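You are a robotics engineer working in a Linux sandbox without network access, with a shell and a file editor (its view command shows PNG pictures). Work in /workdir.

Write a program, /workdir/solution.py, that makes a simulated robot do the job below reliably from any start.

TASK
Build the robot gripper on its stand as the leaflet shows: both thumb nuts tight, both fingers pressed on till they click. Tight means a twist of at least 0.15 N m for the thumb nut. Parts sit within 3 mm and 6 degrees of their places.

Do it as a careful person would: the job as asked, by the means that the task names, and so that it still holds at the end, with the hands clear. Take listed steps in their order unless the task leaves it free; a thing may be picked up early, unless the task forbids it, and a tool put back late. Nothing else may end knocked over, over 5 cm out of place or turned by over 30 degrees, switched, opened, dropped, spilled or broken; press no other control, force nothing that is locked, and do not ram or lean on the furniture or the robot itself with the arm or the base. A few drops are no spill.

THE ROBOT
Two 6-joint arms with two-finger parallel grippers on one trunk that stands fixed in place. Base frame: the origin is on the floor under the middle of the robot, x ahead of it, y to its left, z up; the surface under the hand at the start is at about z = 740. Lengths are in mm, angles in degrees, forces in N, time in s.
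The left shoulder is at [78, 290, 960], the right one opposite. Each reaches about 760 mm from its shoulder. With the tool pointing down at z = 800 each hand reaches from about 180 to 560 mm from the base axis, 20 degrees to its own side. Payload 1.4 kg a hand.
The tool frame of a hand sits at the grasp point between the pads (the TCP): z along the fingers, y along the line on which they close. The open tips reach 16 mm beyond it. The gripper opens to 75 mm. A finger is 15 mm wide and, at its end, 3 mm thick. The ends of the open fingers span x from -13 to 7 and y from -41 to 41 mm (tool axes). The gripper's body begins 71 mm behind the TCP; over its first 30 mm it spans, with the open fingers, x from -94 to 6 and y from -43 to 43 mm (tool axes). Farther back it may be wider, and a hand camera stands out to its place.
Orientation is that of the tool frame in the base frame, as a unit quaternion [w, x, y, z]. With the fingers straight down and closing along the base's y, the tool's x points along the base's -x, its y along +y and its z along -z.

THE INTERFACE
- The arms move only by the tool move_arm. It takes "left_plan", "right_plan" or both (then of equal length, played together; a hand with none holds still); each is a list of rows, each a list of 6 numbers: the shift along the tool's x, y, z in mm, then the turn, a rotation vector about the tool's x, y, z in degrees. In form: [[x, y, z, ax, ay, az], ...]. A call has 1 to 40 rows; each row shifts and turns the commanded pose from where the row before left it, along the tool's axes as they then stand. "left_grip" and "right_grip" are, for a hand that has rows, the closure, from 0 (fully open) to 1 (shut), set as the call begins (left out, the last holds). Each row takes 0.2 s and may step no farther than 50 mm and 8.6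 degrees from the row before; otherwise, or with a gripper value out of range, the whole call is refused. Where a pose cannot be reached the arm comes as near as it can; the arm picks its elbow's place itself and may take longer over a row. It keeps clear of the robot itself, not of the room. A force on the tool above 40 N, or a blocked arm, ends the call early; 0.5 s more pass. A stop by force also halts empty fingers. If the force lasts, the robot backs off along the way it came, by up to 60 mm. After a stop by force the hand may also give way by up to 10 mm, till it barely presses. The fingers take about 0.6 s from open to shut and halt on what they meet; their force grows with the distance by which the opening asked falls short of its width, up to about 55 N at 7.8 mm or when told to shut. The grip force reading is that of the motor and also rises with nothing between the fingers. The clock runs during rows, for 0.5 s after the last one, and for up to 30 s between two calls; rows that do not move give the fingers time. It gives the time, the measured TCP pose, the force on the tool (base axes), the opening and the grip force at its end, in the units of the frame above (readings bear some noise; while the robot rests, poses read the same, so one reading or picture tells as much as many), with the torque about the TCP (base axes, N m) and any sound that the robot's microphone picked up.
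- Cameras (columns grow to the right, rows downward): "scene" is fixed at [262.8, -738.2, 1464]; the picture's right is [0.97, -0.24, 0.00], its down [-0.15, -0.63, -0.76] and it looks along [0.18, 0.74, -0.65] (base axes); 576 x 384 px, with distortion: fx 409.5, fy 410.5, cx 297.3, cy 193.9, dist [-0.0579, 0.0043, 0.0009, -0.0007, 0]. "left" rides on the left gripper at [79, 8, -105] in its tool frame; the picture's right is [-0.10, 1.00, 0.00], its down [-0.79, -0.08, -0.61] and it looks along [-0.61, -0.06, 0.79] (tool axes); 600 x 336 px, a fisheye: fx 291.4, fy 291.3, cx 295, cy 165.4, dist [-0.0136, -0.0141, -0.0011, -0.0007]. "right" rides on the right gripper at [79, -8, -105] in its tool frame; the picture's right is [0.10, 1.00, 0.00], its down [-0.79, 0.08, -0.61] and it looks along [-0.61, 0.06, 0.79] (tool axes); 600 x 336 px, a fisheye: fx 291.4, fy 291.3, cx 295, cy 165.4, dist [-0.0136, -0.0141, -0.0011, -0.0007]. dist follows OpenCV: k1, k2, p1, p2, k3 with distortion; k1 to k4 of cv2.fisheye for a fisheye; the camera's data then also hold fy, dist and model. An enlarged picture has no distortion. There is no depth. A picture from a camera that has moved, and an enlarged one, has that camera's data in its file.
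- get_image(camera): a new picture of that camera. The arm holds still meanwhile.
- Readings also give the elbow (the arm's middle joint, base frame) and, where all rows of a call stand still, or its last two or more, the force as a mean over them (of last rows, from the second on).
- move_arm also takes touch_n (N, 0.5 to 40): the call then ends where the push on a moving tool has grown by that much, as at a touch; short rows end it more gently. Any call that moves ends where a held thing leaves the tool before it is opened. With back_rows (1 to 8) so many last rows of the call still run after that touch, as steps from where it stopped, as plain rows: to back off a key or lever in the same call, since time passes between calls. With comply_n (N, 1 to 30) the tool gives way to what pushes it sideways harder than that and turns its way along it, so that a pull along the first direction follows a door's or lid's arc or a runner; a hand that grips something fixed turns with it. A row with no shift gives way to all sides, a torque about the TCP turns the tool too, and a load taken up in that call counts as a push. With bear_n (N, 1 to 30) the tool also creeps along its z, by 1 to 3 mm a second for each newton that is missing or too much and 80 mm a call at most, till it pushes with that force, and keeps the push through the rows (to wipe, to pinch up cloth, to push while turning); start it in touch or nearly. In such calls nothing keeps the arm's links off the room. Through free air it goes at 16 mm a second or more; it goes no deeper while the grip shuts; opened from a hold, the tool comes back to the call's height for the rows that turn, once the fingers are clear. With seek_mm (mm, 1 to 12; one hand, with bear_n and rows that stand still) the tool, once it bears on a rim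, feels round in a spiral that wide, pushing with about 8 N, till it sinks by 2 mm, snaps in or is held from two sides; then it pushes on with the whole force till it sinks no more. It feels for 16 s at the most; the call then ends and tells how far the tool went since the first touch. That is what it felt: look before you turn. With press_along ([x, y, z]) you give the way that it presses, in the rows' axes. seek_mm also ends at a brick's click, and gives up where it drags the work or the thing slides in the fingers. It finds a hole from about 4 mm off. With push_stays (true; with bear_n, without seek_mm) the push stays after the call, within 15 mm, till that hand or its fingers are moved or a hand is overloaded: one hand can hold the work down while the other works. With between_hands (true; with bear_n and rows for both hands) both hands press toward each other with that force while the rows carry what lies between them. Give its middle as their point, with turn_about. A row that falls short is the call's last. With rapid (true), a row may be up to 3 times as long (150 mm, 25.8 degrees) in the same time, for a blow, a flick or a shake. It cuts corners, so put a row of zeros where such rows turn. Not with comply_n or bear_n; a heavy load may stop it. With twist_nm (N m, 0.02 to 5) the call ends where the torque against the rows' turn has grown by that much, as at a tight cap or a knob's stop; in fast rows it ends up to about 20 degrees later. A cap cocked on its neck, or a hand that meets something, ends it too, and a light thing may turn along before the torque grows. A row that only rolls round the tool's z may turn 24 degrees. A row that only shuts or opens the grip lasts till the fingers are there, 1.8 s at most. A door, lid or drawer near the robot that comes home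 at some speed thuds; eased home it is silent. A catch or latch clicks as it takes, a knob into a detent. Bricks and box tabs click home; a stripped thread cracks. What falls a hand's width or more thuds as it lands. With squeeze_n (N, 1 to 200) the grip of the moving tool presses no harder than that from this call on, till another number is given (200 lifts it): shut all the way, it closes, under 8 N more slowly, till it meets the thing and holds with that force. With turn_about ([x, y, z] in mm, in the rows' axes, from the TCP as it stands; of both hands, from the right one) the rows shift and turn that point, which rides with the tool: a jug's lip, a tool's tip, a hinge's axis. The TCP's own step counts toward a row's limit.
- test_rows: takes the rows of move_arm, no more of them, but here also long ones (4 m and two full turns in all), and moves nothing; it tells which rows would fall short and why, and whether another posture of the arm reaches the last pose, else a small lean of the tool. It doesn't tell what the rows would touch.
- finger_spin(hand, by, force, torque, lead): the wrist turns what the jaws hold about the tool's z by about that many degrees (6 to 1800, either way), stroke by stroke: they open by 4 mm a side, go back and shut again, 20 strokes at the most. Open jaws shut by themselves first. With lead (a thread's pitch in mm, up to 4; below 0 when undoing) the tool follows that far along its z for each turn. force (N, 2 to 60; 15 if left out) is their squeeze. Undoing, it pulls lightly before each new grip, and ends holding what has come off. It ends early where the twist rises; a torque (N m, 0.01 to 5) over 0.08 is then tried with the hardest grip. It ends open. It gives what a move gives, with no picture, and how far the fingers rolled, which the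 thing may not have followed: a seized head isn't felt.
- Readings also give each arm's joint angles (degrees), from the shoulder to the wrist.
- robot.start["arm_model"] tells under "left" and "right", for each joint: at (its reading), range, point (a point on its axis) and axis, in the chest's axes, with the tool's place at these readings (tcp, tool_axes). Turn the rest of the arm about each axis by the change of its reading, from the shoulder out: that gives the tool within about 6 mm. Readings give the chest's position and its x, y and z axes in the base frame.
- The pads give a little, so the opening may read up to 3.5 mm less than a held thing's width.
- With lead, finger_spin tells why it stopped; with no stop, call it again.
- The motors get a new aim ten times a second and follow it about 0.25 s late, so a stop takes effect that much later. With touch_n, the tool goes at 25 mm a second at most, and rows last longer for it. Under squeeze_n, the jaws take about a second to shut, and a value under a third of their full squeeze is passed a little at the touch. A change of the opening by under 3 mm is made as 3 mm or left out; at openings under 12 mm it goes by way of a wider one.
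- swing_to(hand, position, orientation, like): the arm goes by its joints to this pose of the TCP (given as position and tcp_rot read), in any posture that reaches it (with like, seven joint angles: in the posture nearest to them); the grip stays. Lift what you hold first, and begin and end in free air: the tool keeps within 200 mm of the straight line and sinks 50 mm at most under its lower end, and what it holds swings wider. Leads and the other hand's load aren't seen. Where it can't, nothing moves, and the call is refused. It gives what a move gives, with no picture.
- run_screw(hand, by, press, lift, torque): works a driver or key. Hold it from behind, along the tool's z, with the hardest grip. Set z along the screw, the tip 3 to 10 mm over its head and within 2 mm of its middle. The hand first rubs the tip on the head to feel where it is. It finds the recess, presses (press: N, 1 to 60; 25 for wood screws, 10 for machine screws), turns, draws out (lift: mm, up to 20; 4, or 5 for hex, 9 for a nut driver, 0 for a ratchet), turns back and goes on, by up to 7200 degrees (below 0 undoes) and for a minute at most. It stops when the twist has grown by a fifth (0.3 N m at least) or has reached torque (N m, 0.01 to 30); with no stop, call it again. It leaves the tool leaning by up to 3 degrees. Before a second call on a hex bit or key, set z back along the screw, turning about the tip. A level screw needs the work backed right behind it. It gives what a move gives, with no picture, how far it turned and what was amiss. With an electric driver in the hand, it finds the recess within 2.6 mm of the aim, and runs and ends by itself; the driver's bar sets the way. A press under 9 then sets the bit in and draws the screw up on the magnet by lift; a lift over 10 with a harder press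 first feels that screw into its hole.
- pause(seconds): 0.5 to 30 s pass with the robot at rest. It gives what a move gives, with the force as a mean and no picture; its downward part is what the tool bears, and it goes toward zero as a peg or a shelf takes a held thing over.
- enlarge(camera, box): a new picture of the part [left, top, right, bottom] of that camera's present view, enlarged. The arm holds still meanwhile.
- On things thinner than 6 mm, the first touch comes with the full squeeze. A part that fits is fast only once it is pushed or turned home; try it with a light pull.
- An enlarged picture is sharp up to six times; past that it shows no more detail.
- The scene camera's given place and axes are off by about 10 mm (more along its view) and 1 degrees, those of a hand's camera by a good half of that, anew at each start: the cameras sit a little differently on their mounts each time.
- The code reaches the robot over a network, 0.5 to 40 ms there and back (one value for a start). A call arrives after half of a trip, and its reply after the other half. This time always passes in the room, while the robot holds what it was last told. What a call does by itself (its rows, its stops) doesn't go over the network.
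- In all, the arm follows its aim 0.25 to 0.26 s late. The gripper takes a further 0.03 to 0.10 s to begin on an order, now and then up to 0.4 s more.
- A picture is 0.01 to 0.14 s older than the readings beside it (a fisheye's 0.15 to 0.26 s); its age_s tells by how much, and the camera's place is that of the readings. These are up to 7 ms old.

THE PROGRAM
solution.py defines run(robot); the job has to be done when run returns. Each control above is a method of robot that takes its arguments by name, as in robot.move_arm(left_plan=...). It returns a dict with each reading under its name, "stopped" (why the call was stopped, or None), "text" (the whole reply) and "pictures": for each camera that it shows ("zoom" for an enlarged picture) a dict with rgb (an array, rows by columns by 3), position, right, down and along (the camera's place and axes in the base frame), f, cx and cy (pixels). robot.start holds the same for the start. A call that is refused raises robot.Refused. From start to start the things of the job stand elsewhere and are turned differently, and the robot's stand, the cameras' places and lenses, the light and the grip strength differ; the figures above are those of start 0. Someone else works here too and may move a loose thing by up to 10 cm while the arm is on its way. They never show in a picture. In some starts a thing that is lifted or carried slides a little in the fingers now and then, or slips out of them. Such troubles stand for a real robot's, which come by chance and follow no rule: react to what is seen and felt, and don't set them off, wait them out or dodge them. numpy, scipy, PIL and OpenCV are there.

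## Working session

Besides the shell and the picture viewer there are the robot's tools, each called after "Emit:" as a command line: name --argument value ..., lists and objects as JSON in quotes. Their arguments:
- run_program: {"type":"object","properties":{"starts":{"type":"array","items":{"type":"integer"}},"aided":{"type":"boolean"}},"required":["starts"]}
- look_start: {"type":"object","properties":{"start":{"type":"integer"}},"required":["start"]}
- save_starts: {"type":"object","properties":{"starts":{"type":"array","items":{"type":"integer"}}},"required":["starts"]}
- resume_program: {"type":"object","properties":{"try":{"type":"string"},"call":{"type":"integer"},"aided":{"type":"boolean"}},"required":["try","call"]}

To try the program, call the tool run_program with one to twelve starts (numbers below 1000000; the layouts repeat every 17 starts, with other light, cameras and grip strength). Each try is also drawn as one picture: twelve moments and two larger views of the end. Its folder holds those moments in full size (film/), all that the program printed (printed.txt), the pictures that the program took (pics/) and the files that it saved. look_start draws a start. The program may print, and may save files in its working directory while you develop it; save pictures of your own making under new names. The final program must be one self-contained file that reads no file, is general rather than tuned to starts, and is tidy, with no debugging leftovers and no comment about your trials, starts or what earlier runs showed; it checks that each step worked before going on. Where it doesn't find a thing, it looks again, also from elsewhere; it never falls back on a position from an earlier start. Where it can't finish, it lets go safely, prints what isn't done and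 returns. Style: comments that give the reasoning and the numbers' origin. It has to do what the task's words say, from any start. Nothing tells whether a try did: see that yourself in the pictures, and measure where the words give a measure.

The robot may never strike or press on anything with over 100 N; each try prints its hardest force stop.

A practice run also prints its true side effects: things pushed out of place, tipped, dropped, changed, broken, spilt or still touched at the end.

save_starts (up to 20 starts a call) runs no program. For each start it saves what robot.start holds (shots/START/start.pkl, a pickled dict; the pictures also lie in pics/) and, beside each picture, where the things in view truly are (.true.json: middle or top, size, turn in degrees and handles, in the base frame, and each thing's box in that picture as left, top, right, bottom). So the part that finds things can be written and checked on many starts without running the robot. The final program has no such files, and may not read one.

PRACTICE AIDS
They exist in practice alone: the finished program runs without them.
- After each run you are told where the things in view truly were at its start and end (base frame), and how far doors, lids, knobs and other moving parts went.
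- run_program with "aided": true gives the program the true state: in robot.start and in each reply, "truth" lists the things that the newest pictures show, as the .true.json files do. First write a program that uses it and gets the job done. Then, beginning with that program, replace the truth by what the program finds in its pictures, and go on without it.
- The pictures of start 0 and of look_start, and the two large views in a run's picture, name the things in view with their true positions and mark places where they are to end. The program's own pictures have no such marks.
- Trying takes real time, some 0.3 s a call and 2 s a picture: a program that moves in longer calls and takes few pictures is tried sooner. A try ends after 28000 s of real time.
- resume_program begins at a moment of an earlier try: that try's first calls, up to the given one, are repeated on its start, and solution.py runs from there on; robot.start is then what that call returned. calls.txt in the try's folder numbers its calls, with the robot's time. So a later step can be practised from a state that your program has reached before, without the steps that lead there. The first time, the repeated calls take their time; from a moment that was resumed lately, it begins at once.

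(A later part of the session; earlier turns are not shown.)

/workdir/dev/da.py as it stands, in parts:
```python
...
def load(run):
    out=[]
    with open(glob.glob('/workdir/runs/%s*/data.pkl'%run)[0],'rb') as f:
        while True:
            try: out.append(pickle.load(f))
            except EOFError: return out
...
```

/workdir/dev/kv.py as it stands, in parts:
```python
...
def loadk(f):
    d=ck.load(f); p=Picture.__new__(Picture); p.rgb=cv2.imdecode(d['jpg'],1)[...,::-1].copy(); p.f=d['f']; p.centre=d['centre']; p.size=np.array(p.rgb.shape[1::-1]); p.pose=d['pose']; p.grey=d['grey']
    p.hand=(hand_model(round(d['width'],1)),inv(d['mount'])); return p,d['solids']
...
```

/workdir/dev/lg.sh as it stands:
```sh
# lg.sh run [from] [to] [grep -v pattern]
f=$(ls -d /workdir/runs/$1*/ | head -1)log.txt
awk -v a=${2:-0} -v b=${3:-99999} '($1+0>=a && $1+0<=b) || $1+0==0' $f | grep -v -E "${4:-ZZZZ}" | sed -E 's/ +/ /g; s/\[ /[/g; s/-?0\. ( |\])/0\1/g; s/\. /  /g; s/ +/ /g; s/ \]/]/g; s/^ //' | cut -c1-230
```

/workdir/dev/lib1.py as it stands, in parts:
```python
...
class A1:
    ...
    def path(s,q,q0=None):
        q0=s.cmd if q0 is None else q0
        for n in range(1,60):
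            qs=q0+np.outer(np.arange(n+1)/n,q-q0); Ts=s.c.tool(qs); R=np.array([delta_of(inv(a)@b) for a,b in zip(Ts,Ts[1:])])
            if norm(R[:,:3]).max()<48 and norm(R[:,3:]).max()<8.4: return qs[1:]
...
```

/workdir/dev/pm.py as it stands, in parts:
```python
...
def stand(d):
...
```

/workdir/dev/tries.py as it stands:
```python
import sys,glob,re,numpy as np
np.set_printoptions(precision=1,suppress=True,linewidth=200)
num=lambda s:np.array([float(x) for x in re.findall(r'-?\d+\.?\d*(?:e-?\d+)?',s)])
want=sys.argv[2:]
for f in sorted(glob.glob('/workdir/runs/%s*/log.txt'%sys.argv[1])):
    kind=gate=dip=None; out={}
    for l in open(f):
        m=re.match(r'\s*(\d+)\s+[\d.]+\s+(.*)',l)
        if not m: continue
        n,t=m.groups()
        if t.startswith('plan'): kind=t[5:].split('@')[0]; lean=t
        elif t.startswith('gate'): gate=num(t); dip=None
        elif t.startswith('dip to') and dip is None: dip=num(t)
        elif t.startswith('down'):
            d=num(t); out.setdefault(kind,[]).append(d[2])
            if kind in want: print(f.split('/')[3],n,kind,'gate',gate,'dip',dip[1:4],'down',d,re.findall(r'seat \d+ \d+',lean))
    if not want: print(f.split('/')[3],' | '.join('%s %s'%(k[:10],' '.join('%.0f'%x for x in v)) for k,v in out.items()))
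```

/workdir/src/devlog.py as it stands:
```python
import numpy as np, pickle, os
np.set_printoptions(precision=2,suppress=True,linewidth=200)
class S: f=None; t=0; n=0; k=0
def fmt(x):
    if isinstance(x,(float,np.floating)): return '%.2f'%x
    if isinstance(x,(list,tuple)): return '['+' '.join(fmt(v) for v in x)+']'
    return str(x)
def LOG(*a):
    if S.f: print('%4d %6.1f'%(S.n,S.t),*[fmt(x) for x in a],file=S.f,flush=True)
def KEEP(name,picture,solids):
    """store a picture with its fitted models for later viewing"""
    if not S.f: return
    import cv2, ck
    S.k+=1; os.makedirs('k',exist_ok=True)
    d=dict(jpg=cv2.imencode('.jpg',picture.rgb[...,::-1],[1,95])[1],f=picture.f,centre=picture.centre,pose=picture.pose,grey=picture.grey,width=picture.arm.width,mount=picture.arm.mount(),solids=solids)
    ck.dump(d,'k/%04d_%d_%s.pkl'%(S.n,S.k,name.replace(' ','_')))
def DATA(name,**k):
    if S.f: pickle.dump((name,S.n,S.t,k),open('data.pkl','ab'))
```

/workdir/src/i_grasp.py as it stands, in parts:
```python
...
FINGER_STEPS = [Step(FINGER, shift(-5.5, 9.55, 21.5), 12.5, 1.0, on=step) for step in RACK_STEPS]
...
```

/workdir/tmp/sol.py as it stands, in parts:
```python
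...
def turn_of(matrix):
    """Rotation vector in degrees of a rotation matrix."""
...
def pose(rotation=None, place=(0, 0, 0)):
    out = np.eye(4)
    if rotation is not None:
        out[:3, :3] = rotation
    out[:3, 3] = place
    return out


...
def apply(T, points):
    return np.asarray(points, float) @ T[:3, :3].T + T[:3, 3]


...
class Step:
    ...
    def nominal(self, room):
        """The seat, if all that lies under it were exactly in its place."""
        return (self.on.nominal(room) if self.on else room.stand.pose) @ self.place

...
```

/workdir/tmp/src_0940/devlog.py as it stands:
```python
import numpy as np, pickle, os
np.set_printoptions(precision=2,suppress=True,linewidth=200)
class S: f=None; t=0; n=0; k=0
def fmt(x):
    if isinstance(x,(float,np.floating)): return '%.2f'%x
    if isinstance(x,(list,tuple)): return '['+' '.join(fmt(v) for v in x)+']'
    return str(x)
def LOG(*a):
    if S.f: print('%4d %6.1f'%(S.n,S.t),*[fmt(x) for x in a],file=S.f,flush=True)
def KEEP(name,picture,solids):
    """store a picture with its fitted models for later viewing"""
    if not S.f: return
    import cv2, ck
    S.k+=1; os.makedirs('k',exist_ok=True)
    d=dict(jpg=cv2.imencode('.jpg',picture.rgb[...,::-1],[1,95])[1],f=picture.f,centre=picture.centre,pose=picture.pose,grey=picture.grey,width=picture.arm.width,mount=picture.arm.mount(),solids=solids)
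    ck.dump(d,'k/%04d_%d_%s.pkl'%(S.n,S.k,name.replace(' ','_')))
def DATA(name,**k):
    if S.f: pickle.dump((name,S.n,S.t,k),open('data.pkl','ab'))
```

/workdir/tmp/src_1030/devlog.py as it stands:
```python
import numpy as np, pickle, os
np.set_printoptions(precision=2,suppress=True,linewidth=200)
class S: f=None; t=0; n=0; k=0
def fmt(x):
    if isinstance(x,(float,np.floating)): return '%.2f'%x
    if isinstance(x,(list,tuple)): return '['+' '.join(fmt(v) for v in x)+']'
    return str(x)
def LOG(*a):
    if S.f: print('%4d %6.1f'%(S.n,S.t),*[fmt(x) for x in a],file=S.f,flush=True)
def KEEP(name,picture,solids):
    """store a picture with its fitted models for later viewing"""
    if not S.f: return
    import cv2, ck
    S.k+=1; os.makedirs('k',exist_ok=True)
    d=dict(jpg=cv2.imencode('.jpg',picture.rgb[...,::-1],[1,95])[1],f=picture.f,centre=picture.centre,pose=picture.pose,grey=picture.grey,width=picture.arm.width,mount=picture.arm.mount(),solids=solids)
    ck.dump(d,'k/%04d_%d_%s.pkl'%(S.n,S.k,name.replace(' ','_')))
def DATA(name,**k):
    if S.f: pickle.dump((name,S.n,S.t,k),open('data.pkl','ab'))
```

```bash
cd /workdir; sh dev/lg.sh 045_start112 1160 1200 'zzzz' | cut -c1-220; sed -n 1165,1186p runs/045_start112/calls.txt | cut -c1-200; ls runs/045_start112/k | awk -F_ '$1>=1160' | head -30
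```

```text
1161 1473.2 watcher True 3907 200 271.07 0.33 -0.04
1163 1473.2 observe [fing:107/0.85 fing:89/0.83 stand:34/0.76 cove:104/0.86 fing:79/0.88 fing:173/0.79 thum:26/0.93 thum:31/0.97 deck:26/0.67 cove:200/0.89] [0.5 0 0.6 0.5 0.3 -0.4 -0.3 0.1 0.2 -0.1 0.1 0] [-0.4 -0.8 0.2
1163 1473.2 FINAL 0.22 0.52 [0.32 0.25 0.36 0.43 0.13 -0.09] [-0.04 -0.05 0 -0 0 -0.06]
1166 1478.6 watcher True 3668 200 230.11 0.07 0.03
1168 1478.6 observe [fing:115/0.88 fing:172/0.77 stand:204/0.80 thum:60/0.82 deck:117/0.94 shel:95/0.95 cove:237/0.88 fing:53/0.83 fing:131/0.83 thum:56/0.89 pini:42/0.83 cove:138/0.90] [-0.3 -0.2 0.4 1.4 0.3 0.6 -0.1 0.
1168 1478.6 FINAL 0.04 4.09 [-0.14 0.32 0.01 1.79 0.58 -0.18] [0.51 -0.3 0.03 -0 0 0.07]
1172 1485.8 locate 0 [114] 0.87 [0.31 0.7 0.9 0.29 -1.26 0.68]
1174 1487.9 locate 0 [89] 0.75 [0.21 -0.79 -0.17 -0.23 0.44 -0.62]
1174 1487.9 at grip [-2.1 -2.16 -0.15 0.61 -0.06 0.05]
1175 1489.3 nudge [0 0 -0.14 -0.51 -0.24 0] [-0.01 -0.04 0.11 -0.59 -0.08 0.11]
1176 1489.3 locate 0 [92] 0.77 [-0.85 -0.18 -0.21 -0.22 0.42 -0.27]
1176 1489.3 at grip [-0.37 -0.63 -0.65 0.38 0.22 0.44]
1177 1492.8 shut 22.70 23.00 11.00
1182 1502.0 watcher True 3552 200 213.90 0.12 0.04
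1184 1502.0 observe [fing:104/0.38 fing:189/0.73 stand:89/0.81 thum:37/0.78 cove:166/0.74 fing:73/0.66 fing:203/0.69 thum:76/0.87 pini:36/0.70 cove:137/0.88] [-1.5 -0.9 -0.4 0.5 -0 -0.4 -0 -0.7 0.4 -4 0 -0.3] [-0.4 -0.7 
1184 1502.0 resought 429/403 [fing:111/0.75 fing:162/0.84 stand:99/0.77 thum:37/0.84 cove:168/0.71 fing:76/0.88 fing:200/0.71 thum:83/0.82 pini:36/0.68 cove:140/0.90] [0.3 -0 0.3 -0.4 -3.5 -0.1 -0.1 -0.2 0.1 -0.3 0 -0.1]
1184 1502.0 FINAL 0.12 4.02 [-0.37 -0.26 0.24 0.12 0.76 -0.18] [0 0 0 0 0 0.]
1188 1509.2 locate 0 [107] 0.84 [0.59 0.85 0.22 -0.46 -0.2 1.22]
1190 1511.3 locate 0 [88] 0.74 [-0.41 -0.88 0.4 -0.43 -0.33 -0.23]
1190 1511.3 at grip [0.35 -0.89 -0.41 0.22 -0.14 -0.07]
1191 1514.6 shut 22.70 23.00 11.50
1196 1522.9 watcher True 3636 200 371.69 0.30 -0.12
1198 1522.9 observe [fing:112/0.45 fing:191/0.72 stand:163/0.77 thum:56/0.85 deck:57/0.97 cove:210/0.85 fing:94/0.22 fing:207/0.69 thum:81/0.83 cove:147/0.89] [0.6 -0.2 -0.4 0.3 -1.4 0.4 -0 -0.4 0.4 -4 0.3 -0.1] [-0.4 -0
1198 1522.9 resought 447/386 [fing:112/0.81 fing:206/0.66 stand:161/0.76 thum:54/0.85 deck:57/0.96 cove:197/0.90 fing:99/0.75 fing:215/0.68 thum:93/0.85 cove:201/0.91] [0.1 -0.1 -0.2 1.6 -2.1 0.5 -0 -0.1 0 -0.1 0.1 0.1] 
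1198 1522.9 FINAL 0.31 4.05 [-0.41 -0.23 0.43 2.14 0.6 1.01] [-0 0 0 0 0 0.]
1165 1475.8 s enlarge
1166 1478.6 s move_arm
1167 1478.6 s enlarge
1168 1478.7 s enlarge
1169 1483.3 s move_arm
1170 1485.1 s move_arm
1171 1485.8 s swing_to
1172 1485.8 s enlarge
1173 1487.9 s move_arm
1174 1488.0 s enlarge
1175 1489.3 s move_arm
1176 1489.3 s enlarge
1177 1492.8 s move_arm
1178 1494.1 s move_arm
1179 1496.0 s move_arm
1180 1497.8 s move_arm
1181 1497.8 s enlarge
1182 1502.0 s move_arm
1183 1502.0 s enlarge
1184 1502.1 s enlarge
1185 1507.0 s move_arm
1186 1508.4 s move_arm
1163_376_observe_finger_pad.pkl
1163_377_observe_finger_pad.pkl
1168_378_observe_finger_pad.pkl
1168_379_observe_finger_pad.pkl
1172_380_locate_finger_pad.pkl
1174_381_locate_finger_pad.pkl
1176_382_locate_finger_pad.pkl
1184_383_observe_finger_pad.pkl
1184_384_observe_finger_pad.pkl
1184_385_observe_finger_pad.pkl
1184_386_observe_finger_pad.pkl
1188_387_locate_finger_pad.pkl
1190_388_locate_finger_pad.pkl
1198_389_observe_finger_pad.pkl
1198_390_observe_finger_pad.pkl
1198_391_observe_finger_pad.pkl
1198_392_observe_finger_pad.pkl
1201_393_locate_finger_pad.pkl
1203_394_locate_finger_pad.pkl
1205_395_locate_finger_pad.pkl
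1213_396_observe_finger_pad.pkl
1213_397_observe_finger_pad.pkl
1217_398_locate_finger_pad.pkl
1219_399_locate_finger_pad.pkl
1227_400_observe_finger_pad.pkl
1227_401_observe_finger_pad.pkl
1227_402_observe_finger_pad.pkl
1227_403_observe_finger_pad.pkl
1231_404_locate_finger_pad.pkl
1233_405_locate_finger_pad.pkl
```

```bash
cd /workdir/dev; cat kv.py | head -30; cat > tilt.py <<'EOF'
"""lean of the fingers and racks in the kept observe pictures"""
from kv import *
from l_main import *
for run in sorted(glob.glob('/workdir/runs/%s*'%sys.argv[1])):
    n,c=ck.load(run+'/ck_13.pkl'); stand=c.stand.pose; print('==',run,n); last=None; rows=[]
    n11=ck.load(run+'/ck_11.pkl')[0]
    marks={ck.load(f)[0]:os.path.basename(f) for f in glob.glob(run+'/ck_1?.pkl')}
    out={0:[],1:[]}
    for f in sorted(glob.glob(run+'/k/*observe*')):
        k=int(os.path.basename(f)[:4])
        if k<n11: continue
        p,s=loadk(f)
        for m,T in s:
            if m is FINGER.model:
                W=inv(stand)@p.pose@T
                if W[2,3]<108.5 and W[2,3]>105:
                    side=int(W[0,3]>0); N=inv(FINGER_STEPS[side].nominal(c))@p.pose@T
                    e=(k,round(float(apply(N,[0,0,56])[1]),1),round(float(-turn_of(N[:3,:3])[0]),1))
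                    if not out[side] or out[side][-1][1:]!=e[1:]: out[side].append(e)
    print(sorted(marks))
    for side in (0,1): print(side,' '.join('%d:%.1f/%.1f'%e for e in out[side]))
EOF
python tilt.py 045
```

```text
"""kv.py run pattern-or-numbers... [size=] [cols=] [raw] -> tmp/m.png of kept pictures with overlays"""
import sys; sys.path[:0]=['/workdir/src','/workdir/dev']
from viz import *
from i_grasp import *
import ck,glob,os
def loadk(f):
    d=ck.load(f); p=Picture.__new__(Picture); p.rgb=cv2.imdecode(d['jpg'],1)[...,::-1].copy(); p.f=d['f']; p.centre=d['centre']; p.size=np.array(p.rgb.shape[1::-1]); p.pose=d['pose']; p.grey=d['grey']
    p.hand=(hand_model(round(d['width'],1)),inv(d['mount'])); return p,d['solids']
if __name__=='__main__':
    o=dict(a.split('=') for a in sys.argv[2:] if '=' in a); run=glob.glob('/workdir/runs/'+sys.argv[1]+'*')[0]
    fs=sorted(glob.glob(run+'/k/*.pkl'),key=lambda f:int(os.path.basename(f).split('_')[1]))
    sel=[]
    for a in sys.argv[2:]:
        if '=' in a: continue
        if a[0].isdigit():
            lo,hi=(a.split('-')*2)[:2]; sel+=[f for f in fs if int(lo)<=int(os.path.basename(f)[:4])<=int(hi)]
        else: sel+=[f for f in fs if a in os.path.basename(f)]
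    size=int(o.get('size',400)); ims=[]
    for f in sel:
        p,solids=loadk(f); k=size/p.size.max()
        ims.append(overlay(p,[] if o.get('raw') else solids,k,gamma=1))
    mont(ims,int(o.get('cols',3)),labels=[os.path.basename(f)[:-4] for f in sel]); print(len(ims))
== /workdir/runs/045_start104 774
[534, 650, 719, 774, 842, 1092, 1135, 1221]
0 714:-0.3/0.1 714:-1.2/0.1 719:-1.4/0.1 719:-1.0/0.1 732:-0.9/0.2 791:3.5/4.1 812:4.1/3.9 816:4.8/3.8 816:5.0/4.2 816:4.8/4.2 824:6.0/4.1 824:5.0/4.1 831:5.3/4.0 831:4.8/4.0 837:3.9/4.1 837:5.2/4.1 842:3.9/3.9 842:4.9/3.8 855:4.8/3.9 1226:4.1/4.2 1226:4.2/3.9 1239:4.1/3.7 1239:3.4/3.7 1239:4.2/4.1 1256:3.0/3.4 1256:4.3/3.8 1273:4.4/3.8 1273:4.1/4.3 1291:-1.0/-0.7 1291:-1.7/-0.5 1296:-1.1/-0.3
1 747:-0.0/-0.1 752:-0.3/0.1 752:-0.1/-0.0 756:-1.1/-0.0 760:-0.8/0.1 760:-1.1/0.1 764:-0.6/-0.0 764:-1.1/0.0 769:-1.2/-0.0 769:-0.9/0.0 774:-0.1/0.2 774:-0.8/0.3 791:-3.8/-3.1 855:-0.5/-0.7 859:-1.0/0.0 859:-1.1/-0.0 869:-0.9/0.1 879:-1.3/0.2 879:-0.8/0.2 882:0.2/0.3 882:-0.4/0.3 885:-0.4/0.2 893:0.2/0.2 893:-0.6/0.2 898:-1.4/0.2 898:-0.4/0.2 903:-0.2/0.2 903:-0.6/0.2 906:-0.5/0.2 906:-0.4/0.2 911:0.5/0.2 911:-0.3/0.3 915:-0.5/0.4 915:-0.3/0.4 920:-0.6/0.4 920:-0.2/0.1 937:0.1/0.4 940:-0.8/0.8 940:-0.5/0.8 945:5.5/4.5 945:5.1/4.6 955:5.5/4.5 955:5.0/4.6 963:5.1/4.5 963:5.2/4.5 966:5.5/4.9 966:5.3/4.9 969:5.3/4.6 975:4.6/4.6 975:5.2/4.6 981:6.1/4.6 981:5.2/4.6 985:5.3/4.9 988:5.1/4.6 988:5.4/4.5 998:6.0/4.6 998:5.3/4.6 1002:5.4/4.6 1002:5.3/4.6 1028:4.3/4.3 1032:4.8/4.0 1032:4.2/3.7 1037:4.8/4.0 1043:5.3/4.0 1043:4.8/4.0 1048:4.7/4.0 1048:4.8/4.0 1051:3.6/4.1 1051:4.7/4.0 1056:5.2/4.0 1056:4.7/4.0 1061:4.7/4.1 1061:4.8/4.0 1064:4.7/4.0 1069:5.0/4.0 1069:4.7/4.0 1079:3.8/4.2 1079:3.6/4.2 1082:5.0/4.3 1082:4.7/4.3 1087:5.2/4.6 1087:5.1/4.7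 1092:4.4/4.7 1092:5.0/4.7 1106:5.2/4.7 1296:5.4/4.4 1296:6.4/4.2 1312:8.4/4.1 1312:5.3/4.2 1312:5.2/4.2 1329:5.6/4.0 1329:4.9/4.2 1329:5.4/4.3 1329:5.5/4.4 1344:4.4/3.5 1344:4.8/3.8 1344:4.8/3.7 1344:4.7/3.7 1359:5.1/4.1 1359:5.6/4.1 1359:5.3/4.1 1377:5.1/4.1 1377:5.5/4.0 1377:5.4/4.2
== /workdir/runs/045_start105 924
[713, 801, 869, 924, 1001, 1221, 1258, 1294]
0 843:-2.1/-0.5 843:-1.2/-0.6 848:-0.7/-0.2 848:-1.5/-0.2 852:-0.6/0.3 852:-0.1/0.3 856:-0.8/0.4 856:-0.0/0.4 860:-0.1/0.5 860:0.3/0.5 864:0.1/0.4 864:0.0/0.4 869:-0.6/-0.3 869:-1.0/-0.4 898:-0.6/0.2 937:-0.4/0.2 941:-0.1/0.1 941:-0.6/0.4 957:-0.5/0.2 957:1.9/0.1 965:-0.5/0.5 965:-0.6/0.6 968:-1.3/0.2 968:-0.7/0.2 989:-0.3/0.1 989:-1.2/0.3 996:-1.0/0.2 996:-1.4/0.3 1001:3.4/4.4 1001:4.0/4.4 1001:3.9/4.4 1014:3.9/4.3 1300:4.1/4.0 1300:3.1/4.2 1313:2.0/1.5 1313:0.7/1.5 1317:1.6/1.2 1317:1.3/1.2 1321:2.2/1.0 1321:1.5/1.1 1325:1.8/1.1 1325:1.6/1.1 1329:0.9/1.1 1329:1.6/1.1 1336:1.2/0.9 1336:0.7/1.6 1341:1.7/1.3
1 919:2.3/1.1 919:2.2/1.1 924:0.5/0.1 924:0.4/0.1 937:-0.2/-0.7 1014:0.8/-0.0 1018:-0.2/-0.2 1018:0.7/0.1 1021:0.1/-0.2 1026:0.6/-0.3 1026:0.1/-0.3 1029:0.1/-0.1 1039:0.2/-0.1 1042:3.5/2.2 1042:3.2/2.2 1045:3.3/2.3 1045:3.2/2.3 1050:4.5/3.7 1050:4.7/3.7 1058:4.3/2.9 1058:4.3/3.0 1063:4.6/3.7 1063:4.7/3.8 1068:5.3/4.1 1068:6.1/3.9 1081:4.2/4.2 1081:4.0/4.1 1086:5.3/4.1 1086:4.8/4.1 1089:5.2/4.3 1092:5.4/4.5 1092:5.2/4.4 1109:4.8/4.1 1109:4.0/4.2 1112:5.6/4.4 1112:5.1/4.4 1115:4.4/3.9 1115:4.8/4.0 1130:5.0/4.1 1130:4.6/4.1 1133:5.7/4.4 1133:5.2/4.4 1136:5.4/4.1 1136:5.0/4.1 1162:5.2/4.4 1162:5.3/4.4 1185:5.8/4.1 1189:4.8/3.8 1189:4.5/3.9 1201:5.0/3.8 1204:6.0/3.8 1204:4.8/3.9 1207:4.7/3.9 1207:4.9/3.9 1211:5.0/3.9 1211:4.9/3.9 1216:5.0/4.1 1216:4.9/4.1 1221:5.5/4.2 1221:5.0/4.1 1237:5.3/4.1 1341:5.5/4.5 1341:5.3/4.2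 1354:5.6/4.1 1354:6.2/3.8 1367:5.0/4.0 1367:5.2/3.7 1380:5.4/4.0 1380:4.8/3.8 1380:5.9/4.3 1380:6.1/4.3 1396:5.4/4.3 1396:4.2/3.7 1396:5.6/4.2 1396:6.0/4.2 1410:5.1/3.4 1410:6.2/3.5 1410:5.5/3.8 1410:5.7/3.8
== /workdir/runs/045_start108 793
[576, 663, 717, 793, 1062, 1134, 1170, 1241]
0 712:-2.0/-0.4 717:2.5/4.2 717:4.2/4.1 763:-0.1/-0.1 807:5.8/3.9 829:5.0/4.1 833:4.9/4.3 833:4.5/4.1 837:5.1/4.3 837:5.4/4.2 840:4.8/4.5 840:5.0/4.5 843:4.9/4.3 851:4.3/4.1 851:4.6/4.1 854:4.8/4.5 854:4.6/4.5 857:4.4/4.3 865:3.6/4.2 865:4.2/4.2 872:4.1/4.2 872:4.2/4.2 875:4.4/4.7 875:4.4/4.6 882:4.7/4.1 882:5.4/4.2 890:4.0/4.0 890:5.1/3.9 895:4.0/4.1 895:4.6/4.0 898:4.2/3.9 903:3.6/3.8 903:4.3/3.8 908:4.3/4.1 908:4.4/4.1 911:4.3/3.8 923:4.2/3.8 923:4.4/3.8 928:3.7/3.9 928:4.1/3.8 931:4.4/3.7 931:4.1/3.7 949:3.5/3.7 949:4.2/3.7 953:3.0/3.8 953:3.9/3.7 961:5.2/4.1 965:4.7/4.5 965:4.8/4.2 968:4.6/4.6 968:4.5/4.5 971:4.8/4.5 971:4.6/4.5 974:5.0/4.5 974:4.4/4.5 981:4.3/4.5 981:4.1/4.5 986:4.9/4.7 986:4.6/4.7 991:4.8/4.4 991:4.3/4.4 994:4.4/4.4 994:4.5/4.5 1000:4.9/4.4 1000:4.3/4.4 1004:4.4/4.5 1004:4.6/4.5 1009:4.6/4.3 1009:3.3/4.0 1024:4.5/4.3 1024:4.6/4.3 1027:4.3/4.3 1027:4.4/4.3 1030:4.8/4.6 1030:4.7/4.5 1044:4.0/4.3 1044:4.7/4.3 1051:4.2/4.3 1051:4.4/4.3 1057:5.0/4.6 1057:4.7/4.5 1062:2.6/4.9 1062:4.9/4.9 1094:4.8/4.9 1246:5.6/4.6 1246:3.8/4.3 1263:4.9/4.2 1263:3.3/3.7 1263:4.5/4.1 1263:4.6/4.3 1276:5.8/5.1 1276:5.9/5.0 1276:5.8/5.3 1280:4.6/4.3 1280:4.5/4.3 1280:4.6/4.3 1284:4.9/3.9 1284:4.3/4.0 1284:4.5/4.2 1284:4.4/4.2 1288:4.5/4.4 1288:4.5/4.3 1288:4.6/4.3 1292:4.1/4.1 1292:4.6/4.2 1292:4.4/4.2 1299:4.8/4.5 1299:6.5/4.3 1317:3.8/3.7 1317:3.9/3.8 1317:4.2/3.7 1317:4.5/3.7 1335:1.9/1.0 1335:2.6/1.7 1335:2.0/0.8 1335:2.3/0.7 1353:4.2/3.8 1353:5.3/3.6 1358:4.1/3.6
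1 775:-1.7/-0.0 780:-0.3/-0.0 780:-1.2/0.1 784:-0.7/-0.1 784:-1.1/-0.1 788:-0.5/-0.0 793:-0.2/0.2 793:-0.4/0.3 807:0.1/0.5 1094:-0.4/0.2 1098:0.1/0.4 1098:-1.0/0.2 1105:-0.8/0.4 1105:-0.1/0.3 1111:1.1/0.4 1111:-0.0/0.3 1115:-0.1/0.3 1115:0.0/0.3 1118:0.1/0.2 1118:0.0/0.2 1122:-0.0/0.3 1129:1.2/1.2 1134:6.0/3.5 1134:4.9/3.6 1134:5.8/4.5 1134:5.6/4.5 1147:5.7/4.5 1358:5.4/4.1 1358:5.2/4.3 1373:5.1/3.8 1373:5.2/3.9 1373:4.9/3.9 1373:5.2/3.9 1386:4.7/3.6 1386:5.3/3.8 1386:4.9/3.9 1386:5.2/3.9 1401:4.9/3.9 1401:5.5/4.1 1401:5.1/4.2 1401:5.2/4.2 1414:4.6/3.4 1414:4.0/2.8 1414:4.1/3.3 1414:4.3/3.3 1428:4.3/3.6 1428:5.1/3.8 1428:5.5/4.0 1428:5.1/4.0
== /workdir/runs/045_start111 858
[605, 714, 782, 858, 901, 950, 992, 1024]
0 777:-2.1/-0.8 777:-1.4/-0.8 782:3.2/2.8 782:3.0/2.8 815:0.6/0.4 873:-0.7/-0.3 877:0.3/0.0 877:-0.5/0.1 884:-0.8/0.1 884:-0.4/0.2 890:0.7/0.1 890:-0.2/0.2 896:-0.3/0.5 896:-0.4/0.5 901:-0.5/0.6 901:-0.4/0.6 932:-0.2/0.6 1030:-0.6/0.4 1030:-0.8/-0.0 1039:-0.1/0.5 1039:0.1/0.4 1043:-0.5/-0.2 1043:-0.7/-0.2 1047:-1.1/-0.3 1047:-1.2/-0.3 1051:-1.1/-0.6 1051:-1.5/-0.5 1058:3.5/3.6 1058:3.6/3.2 1058:3.8/3.7 1058:4.1/3.6 1076:3.6/3.8 1076:3.5/3.5 1076:4.0/4.1 1076:4.2/4.1 1093:3.9/3.5 1093:3.3/3.7 1093:4.0/3.9 1093:4.2/3.9 1102:-0.2/0.2 1102:-1.5/0.3 1102:-0.8/0.1 1106:-0.1/0.2 1106:-0.8/0.3 1113:4.2/4.1 1113:3.5/3.2 1113:4.0/3.5 1113:4.3/3.5 1131:4.0/4.0 1131:4.2/4.0 1136:4.7/4.1
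1 845:1.5/0.4 849:-0.1/0.2 849:-0.0/0.2 853:0.2/0.2 858:1.2/0.0 858:-1.7/-0.0 873:-1.2/-0.8 932:-0.7/-0.1 936:-0.2/-0.2 936:-0.5/-0.1 940:-0.2/-0.2 940:-0.1/-0.2 945:0.6/0.1 945:0.2/0.1 950:3.4/2.8 950:3.8/2.8 967:3.7/2.8 1136:3.9/3.1 1136:3.7/3.1 1150:4.3/3.9 1150:4.6/3.8 1150:4.7/3.7 1150:4.6/3.8 1161:0.0/-0.1 1161:-0.6/-0.0 1161:-0.2/-0.1 1161:-0.3/-0.1 1165:-0.5/-0.1 1169:0.8/0.6 1169:0.5/0.5 1173:1.7/1.3 1177:2.2/1.8 1177:2.3/1.8 1185:3.3/3.8 1185:4.8/3.8 1194:1.1/1.0 1194:-0.2/1.1 1194:1.3/1.2 1198:1.4/1.5 1198:1.9/1.5 1202:1.7/1.5 1202:1.8/1.5 1206:2.7/2.0 1206:2.5/2.0 1213:2.0/2.2 1213:2.5/2.1 1226:1.3/1.9 1226:2.8/2.1
== /workdir/runs/045_start112 762
[574, 667, 706, 762, 872, 1092, 1124, 1158]
0 701:-1.3/-0.6 701:-0.4/-0.6 706:-0.6/0.0 706:0.2/0.0 736:-0.7/-0.5 793:0.2/0.1 797:0.0/0.3 797:0.0/0.2 804:-0.1/0.3 804:-0.6/0.3 811:-0.1/0.3 811:-0.2/0.3 813:0.2/0.3 816:0.5/0.4 816:0.1/0.4 819:0.6/0.4 819:0.1/0.4 831:-1.2/0.4 831:-0.7/0.4 835:2.6/0.7 835:0.5/0.7 838:0.4/0.3 838:-0.1/0.3 843:-0.7/0.3 843:-0.2/0.3 855:0.6/0.2 855:-0.4/0.2 862:0.3/0.1 862:-0.1/0.2 867:-0.1/0.7 867:0.1/0.7 872:-0.4/0.9 872:0.4/0.9 1163:0.7/1.1 1163:0.8/1.0 1168:0.7/1.0
1 757:2.2/0.5 757:0.6/0.6 762:-0.3/0.3 762:0.3/0.3 793:0.9/0.6 885:1.0/0.3 889:0.1/0.1 889:0.1/-0.0 900:0.7/0.1 900:0.4/0.1 903:0.5/0.6 903:1.2/0.6 906:0.5/0.2 906:0.4/0.1 912:1.2/0.2 912:0.6/0.2 917:0.6/0.0 917:0.5/0.1 920:0.1/0.2 920:0.5/0.2 929:0.7/0.3 929:0.5/0.2 932:0.1/0.1 932:0.5/0.2 939:0.7/0.4 939:0.8/0.0 947:-0.3/0.3 947:0.4/0.3 952:1.1/0.3 952:0.4/0.3 955:0.3/0.1 955:0.2/0.1 958:0.3/0.3 958:0.5/0.3 963:0.1/0.3 963:0.5/0.3 968:1.0/0.1 968:0.1/0.1 971:-0.2/0.3 971:0.5/0.3 975:0.6/0.4 975:0.5/0.3 982:0.2/0.3 982:0.4/0.3 985:2.1/1.2 985:1.7/1.3 988:0.0/-0.0 988:0.1/0.0 992:-0.1/-0.3 992:0.1/-0.2 995:2.7/1.7 995:2.4/1.8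 1018:2.9/2.1 1022:3.0/2.1 1022:2.6/1.8 1034:2.1/2.0 1034:2.4/2.0 1038:2.5/2.0 1041:3.2/2.0 1041:2.7/2.1 1046:2.4/2.1 1046:2.7/2.1 1050:2.9/2.0 1050:2.6/2.0 1053:3.0/2.1 1053:2.7/2.1 1058:3.0/2.1 1058:2.8/2.1 1061:2.5/2.0 1061:2.7/2.0 1066:3.1/2.1 1066:2.9/2.0 1071:2.6/2.1 1071:2.2/2.1 1077:3.3/2.1 1077:2.1/2.1 1082:2.8/2.1 1082:2.4/2.2 1087:3.1/3.6 1087:3.6/3.5 1092:5.9/3.9 1092:4.4/4.1 1105:4.7/4.0 1168:4.7/4.4 1168:6.5/4.3 1184:5.4/4.1 1184:4.8/4.0 1184:4.9/4.3 1184:5.2/4.3 1198:4.8/4.0 1198:4.7/4.2 1198:5.1/4.1 1198:4.7/4.1 1213:5.2/4.0 1213:5.5/4.1 1227:5.0/4.1 1227:4.5/3.5 1227:4.6/3.9 1227:4.7/3.9 1241:4.9/3.6 1241:4.3/3.6 1241:5.1/4.1 1241:5.3/4.1
```

```bash
cd /workdir; sh dev/lg.sh 045_start108 1240 1355 'nudge|observe|resought|watcher' | cut -c1-160; sh dev/lg.sh 045_start111 1076 1130 'nudge|observe|resought|watcher' | cut -c1-160
```

```text
1241 1621.2 guesses [0.67]
1241 1621.2 SEATED camera [0.42 -0.13 -0.43 -0.37 -0.43 -0.9] 0.67
1241 1621.2 checkpoint 17 cpu 233.03
1246 1627.3 FINAL 0.27 3.61 [0.26 -0.1 0.03 -0.18 -0.33 0.43] [0.55 1.26 -0.05 -0.02 0 -0.21]
1249 1632.3 locate 0 [133] 0.90 [0.66 0.12 -0.69 -0.02 -0.95 0.01]
1251 1634.4 locate 0 [53] 0.48 [3.06 3.2 -3.28 -0.12 -0.82 3.5]
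1251 1634.4 at grip [-4.74 5.38 19.22 -0.68 -1.19 -2.2]
1253 1635.7 locate 0 [45] 0.49 [-0 0.52 0.06 -0.08 -0.57 -0.18]
1253 1635.7 at grip [-4.65 5.93 19.6 -0.51 -1.15 -1.87]
1255 1637.0 locate 0 [54] 0.54 [0.47 0.51 -0.02 -0.01 -0.3 -0.82]
1255 1637.0 at grip [-4.33 5.9 19.64 -0.16 -1.05 -0.96]
1256 1643.7 shut 15.70 23.00 6.40
1257 1644.8 HALT the left hand missed the finger pad
1263 1651.8 FINAL 0.91 3.51 [0.49 -0.41 0.74 0.1 -0.11 1.02] [-0 0 0 0 0 0.]
1267 1660.3 locate 0 [134] 0.91 [1.31 -0.05 -0.55 -0.15 -0.65 -1.04]
1269 1662.4 locate 0 [55] 0.50 [1.73 3.39 -3.39 -0.31 -0.72 3.84]
1269 1662.4 at grip [-2.26 5.5 19.47 -1 -1.18 -2.6]
1271 1663.7 locate 0 [50] 0.48 [0.3 0.49 -0.01 -0.31 -0.45 0.49]
1271 1663.7 at grip [-1.44 5.36 19.75 -0.69 -1.42 0.8]
1273 1665.0 locate 0 [52] 0.51 [-0.04 0.2 0.35 -0.12 -0.41 0.37]
1273 1665.0 at grip [-1.22 5.42 19.69 -1.38 -1.82 0.59]
1274 1671.7 shut 21.20 23.00 6.80
1276 1671.7 rack off by [0 -1.33 0]
1280 1675.2 rack off by [0 -1.38 0]
1284 1677.9 rack off by [0 -2.07 0]
1288 1680.7 rack off by [0 -1.38 0]
1299 1695.0 FINAL 1.16 3.72 [0.3 -0.36 0.24 0.03 -0.12 -0.76] [-0 -0 -0 0 0 0.]
1303 1701.6 locate 0 [131] 0.89 [1.35 0.75 -0.19 0.13 -1.13 0.73]
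1305 1703.7 locate 0 [55] 0.50 [2.19 2.64 -3.98 0.15 -0.91 3.65]
1305 1703.7 at grip [0.01 5.76 19.57 -0.95 -0.67 -3.19]
1307 1704.9 locate 0 [36] 0.46 [0.77 0.25 0.08 -0.23 -0.66 0.57]
1307 1704.9 at grip [-0.31 6.26 20.17 -1.09 -0.44 -3.05]
1309 1706.2 locate 0 [38] 0.48 [0.29 0.12 0.13 -0.1 -0.71 -0.15]
1309 1706.2 at grip [0 6.18 20.04 -0.95 -0.05 -2.19]
1310 1712.9 shut 15.90 23.00 5.70
1311 1714.0 HALT the left hand missed the finger pad
1317 1720.5 FINAL 2.34 3.26 [0.97 0.52 0.23 -1.42 -0.31 1.94] [0 0 0 0 0 0.]
1321 1726.9 locate 0 [129] 0.88 [1.83 0.13 -0.17 -0.56 -0.82 -2.8]
1323 1729.0 locate 0 [52] 0.49 [2.31 3.26 -3.91 -0.34 -0.75 3.76]
1323 1729.0 at grip [-2.71 7.77 19.76 -1.29 -0.65 -2.41]
1325 1730.3 locate 0 [41] 0.51 [-0.25 -0.05 0.09 -0.19 -0.43 1.2]
1325 1730.3 at grip [-3.15 7.67 20.37 -1.51 -0.88 -3.16]
1327 1731.6 locate 0 [38] 0.49 [0.53 0.78 -0.23 -0.11 -0.32 0.41]
1327 1731.6 at grip [-3.02 8.39 20.43 -1.56 -0.79 -3.19]
1328 1738.3 shut 16.50 23.00 6.10
1329 1739.5 HALT the left hand missed the finger pad
1335 1745.9 FINAL 3.37 1.75 [2.26 0.81 -0.56 -3.05 2.98 0.79] [-0 0 -0 0 0 0.]
1339 1751.2 locate 0 [131] 0.89 [1.48 0.09 -0.64 -0.42 -0.14 -1.81]
1341 1753.3 locate 0 [45] 0.44 [1.72 3.32 -3.5 -0.18 -0.47 3.46]
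1341 1753.3 at grip [-1.24 6.12 18.79 -0.61 -1.13 -2.81]
1343 1754.6 locate 0 [37] 0.47 [0.14 0.96 0.09 -0.2 -0.23 1.08]
1343 1754.6 at grip [-1.8 6.72 20.04 -1.08 -0.73 -2.94]
1345 1755.9 locate 0 [40] 0.47 [0.12 -1.36 0.32 -0.07 -0.04 1.44]
1345 1755.9 at grip [-1.54 5.95 19.66 -1.82 -0.71 -3.89]
1346 1763.1 shut 11.00 23.00 6.30
1347 1764.2 HALT the left hand missed the finger pad
1353 1769.8 FINAL 3.22 3.29 [0.88 -0.09 0.47 -1.34 0.2 1.13] [-0 0 0 0 0 0.]
1076 1413.3 FINAL 0.60 3.06 [0.43 -0.04 0.47 -0.73 -0.63 0.96] [-0 0 0 0 0 0.]
1079 1417.2 locate 0 [123] 0.84 [0.29 -1.33 -0.77 -0.81 0.64 -1.75]
1081 1419.3 locate 0 [32] 0.38 [3.01 3.15 -1.87 -0.14 -0.4 5.11]
1081 1419.3 at grip [-3.94 5.59 20.48 -2.24 -0.98 -2.69]
1083 1420.6 locate 0 [30] 0.43 [0.89 0.57 -0.18 -0.42 0.01 0.96]
1083 1420.6 at grip [-4.18 6 21.41 -2.56 -0.82 -3.22]
1085 1422.1 locate 0 [25] 0.40 [0.25 0.74 -0.14 -0.16 0.01 0.82]
1085 1422.1 at grip [-4.04 6.88 21.82 -3.01 -0.79 -3.53]
1086 1428.7 shut 14.40 23.00 5.40
1087 1430.7 HALT the left hand missed the finger pad
1093 1438.1 FINAL 2.10 3.17 [0.46 -0.23 0.22 -0.9 -0.02 1.44] [0 0 0 0 0 0.]
1097 1445.1 locate 0 [123] 0.84 [1.43 -0.93 -0.62 -0.31 0.29 -2.08]
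1099 1447.2 locate 0 [85] 0.74 [-0.41 0.78 -0.22 -0.23 -0.03 0.2]
1099 1447.2 at grip [0.26 1.11 -1.83 -0.24 -0.01 -0.46]
1100 1450.5 shut 22.80 23.00 9.60
1102 1450.5 rack off by [-0 -1.25 0]
1106 1453.2 rack off by [-0 -0.88 0]
1113 1462.3 FINAL 1.68 3.29 [0.74 0.14 0.47 0.1 -0.38 -0.44] [0 0 -0 0 0 0.]
1117 1469.0 locate 0 [110] 0.77 [0.6 -0.66 -0.15 -0.03 -0.51 -0.21]
1119 1471.1 locate 0 [33] 0.39 [2.36 3.14 -2.31 -0.1 -0.21 4.19]
1119 1471.1 at grip [-2.84 5.7 19.87 -1.73 -0.97 -2.14]
1121 1472.3 locate 0 [33] 0.39 [-0.04 -0.06 -0.01 0.06 -0.06 0.96]
1121 1472.3 at grip [-2.88 5.4 20.14 -2.06 -1.03 -2.39]
1123 1473.6 locate 0 [32] 0.42 [0.23 -0.25 -0.08 -0.08 -0.06 0.04]
1123 1473.6 at grip [-2.69 5.29 20.12 -2.07 -1.01 -2.02]
1124 1480.3 shut 12.50 23.00 6.10
1125 1482.3 HALT the left hand missed the finger pad
```

```bash
cd /workdir; sh dev/lg.sh 043_start110 0 5000 'nudge|resought|watcher' | cut -c1-200 | head -40; cat dev/rs.sh; cat dev/wrap.py
```

```text
911 1236.3 observe [fing:114/0.76 fing:154/0.70 stand:55/0.80 deck:97/0.69 shel:41/0.12 pini:35/0.33 thum:72/0.62 cove:206/0.68 fing:82/0.92 fing:152/0.79 thum:68/0.81 cove:114/0.87] [0.5 -0 0.4 0.6 -
911 1236.3 FINAL [0 -0.61 0] 4.17 [0.23 0.09 0.6 0.85 -0.6 -0.11] [-0.35 -0.41 0.03 -0 0 -0.04]
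911 1236.3 HALT no hand gets at the finger pad
916 1241.0 observe [fing:113/0.75 fing:140/0.70 stand:35/0.80 deck:82/0.54 shel:31/0.32 pini:26/0.22 thum:76/0.64 cove:190/0.59 fing:82/0.92 fing:153/0.81 thum:69/0.78 cove:112/0.88] [-0.1 -0 -0 0.1 -
916 1241.0 FINAL [0 -0.72 0] 4.08 [0.25 0.27 0.53 0.99 -0.73 0.2] [-0.35 -0.41 0.03 -0 0 -0.04]
916 1241.0 HALT no hand gets at the finger pad
921 1246.6 observe [fing:91/0.72 fing:150/0.69 stand:44/0.67 deck:85/0.62 shel:32/0.16 pini:29/0.30 thum:61/0.60 cove:188/0.63 fing:93/0.86 fing:136/0.78 thum:99/0.75 cove:196/0.77] [0 -0 -0 -0.2 0.1 
921 1246.6 FINAL [0 -0.73 0] 4.02 [0.3 0.29 0.48 0.58 -0.55 0.2] [-0.35 -0.41 0.03 -0 0 -0.04]
921 1246.6 HALT no hand gets at the finger pad
926 1251.3 observe [fing:90/0.81 fing:135/0.71 stand:55/0.83 deck:83/0.52 shel:32/0.44 thum:71/0.61 cove:187/0.56 fing:80/0.92 fing:168/0.84 deck:96/1.00 thum:80/0.78 cove:203/0.78] [0 -0 0 0.3 0.1 -0
926 1251.3 FINAL [0 -0.72 0] 4.09 [0.21 0.17 0.56 1.04 -0.52 0.15] [-0.35 -0.41 0.03 -0 0 -0.04]
931 1256.5 observe [fing:88/0.75 fing:151/0.64 stand:48/0.74 deck:150/0.66 thum:71/0.60 thum:87/0.23 cove:251/0.76 fing:81/0.84 fing:146/0.80 thum:60/0.86 cove:45/0.94] [-2 0.3 -0.2 0.2 -2.3 2.2 -0.5 
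931 1256.5 FINAL [0 -0.7 0] 3.33 [0.11 0.21 0.66 0.69 -0.02 1.02] [0.5 1.38 0.04 0.1 -0 -1.89]
931 1256.5 HALT no hand gets at the finger pad
936 1260.4 observe [fing:112/0.76 fing:157/0.64 stand:58/0.56 deck:60/0.22 thum:87/0.38 cove:224/0.84 fing:82/0.91 fing:146/0.81 thum:63/0.92 cove:64/0.96] [-0.4 0.3 0.1 -0.1 -0.4 0.4 -0.2 -0.1 0.1 -0
936 1260.4 FINAL [0 -0.77 0] 3.56 [0.06 0.25 0.72 0.89 -0.23 1.81] [0.51 1.37 0.03 0.11 -0.01 -1.89]
936 1260.4 HALT no hand gets at the finger pad
941 1265.6 observe [fing:111/0.88 fing:157/0.73 stand:73/0.54 deck:151/0.59 shel:65/0.69 thum:56/0.60 thum:102/0.55 cove:224/0.67 fing:71/0.92 fing:116/0.82 deck:66/0.85 thum:41/0.78 cove:75/0.82] [-0
941 1265.6 FINAL [0 -0.43 0] 3.98 [0.14 0.22 0.58 1.9 -0.36 1.6] [0.5 1.38 0.03 0.12 -0.01 -1.89]
941 1265.6 HALT no hand gets at the finger pad
946 1271.1 observe [fing:113/0.88 fing:169/0.75 stand:54/0.68 deck:111/0.45 shel:43/0.70 thum:91/0.62 cove:255/0.53 fing:90/0.84 fing:183/0.85 deck:48/0.83 thum:88/0.91 cove:99/0.63] [0.1 0.1 0.1 0.2 
946 1271.1 FINAL [0 -0.32 0] 3.93 [0.11 0.22 0.64 1.96 -0.19 1.26] [0.51 1.37 0.04 0.12 -0.01 -1.89]
# usage: rs.sh run ckname until  -> sets cfg, prints the call number
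cd /workdir; echo "{\"resume\":\"/workdir/runs/$1/ck_$2.pkl\",\"until\":$3}" > dev/cfg.json; grep "checkpoint $2 " runs/$1/log.txt
import sys,time,json,traceback; sys.path[:0]=['/workdir/src','/workdir/dev']
from devlog import *
import ck
class Counted:
    """counts the calls and keeps the robot's time for the log"""
    def __init__(s,r,n=0): s.r=r; s.start=r.start; s.Refused=r.Refused; S.n=n; S.f=open('log.txt','w'); s.truth=r.start.get('truth')
    def __getattr__(s,name):
        f=getattr(s.r,name)
        def g(**k):
            S.n+=1
            out=f(**k); S.t=out.get('t',S.t)
            if out.get('truth'): s.truth=out['truth']
            if out.get('stopped'): LOG('STOP',name,out['stopped'])
            extra=[l for l in out.get('text','').split('\n') if not l.startswith(('t:','left_','right_','chest ','stopped:','left joints allow','right joints allow'))]
            if extra and name!='enlarge': LOG('TEXT',extra)
            return out
        return g
def checkpoint(c,name):
    ck.dump((S.n,c),'ck_%s.pkl'%name,c.robot); LOG('checkpoint',name,'cpu',time.process_time())
```

```bash
cd /workdir; python dev/tries.py 045 | cut -c1-200
```

```text
045_start104 motor -1 | capacitor -0 | driver boa -0 | shell 1 | deck 1 | pinion -0 | rack 0 -0 | cover 10 | thumb nut 0 0 | finger 0 1 | finger pad 6 22 22 22 21 22 21 23 22 21 21 2 | mast -0 | camer
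045_start105 motor -0 | capacitor 2 | driver boa 1 | shell 0 | deck -0 | pinion -0 | rack 0 0 0 | cover 7 | thumb nut 0 0 | finger 1 1 | finger pad 21 0 22 21 22 23 22 22 23 21 3 | mast 1 | camera -0
045_start108 motor -0 | capacitor 4 -0 | driver boa -0 | shell 1 | deck 1 | pinion -0 | rack 0 0 0 | cover 9 | thumb nut 0 0 | finger -0 1 | finger pad 22 22 22 22 23 22 22 22 23 22 22 7 22 8 | mast -
045_start111 motor 9 -0 | capacitor 1 | driver boa -0 | shell 0 | deck 0 | pinion 0 | rack -0 0 | cover 6 | thumb nut 4 5 5 -0 0 | finger 13 1 0 | finger pad 2 3 | mast -0 | camera 0
045_start112 motor -1 | capacitor -2 | driver boa -0 | shell 1 | deck 1 | pinion 0 | rack 0 0 | cover 3 | thumb nut 0 -0 | finger 1 1 | finger pad 22 23 7 21 22 22 22 22 21 21 22 22 22 11 | mast 0 | c
```

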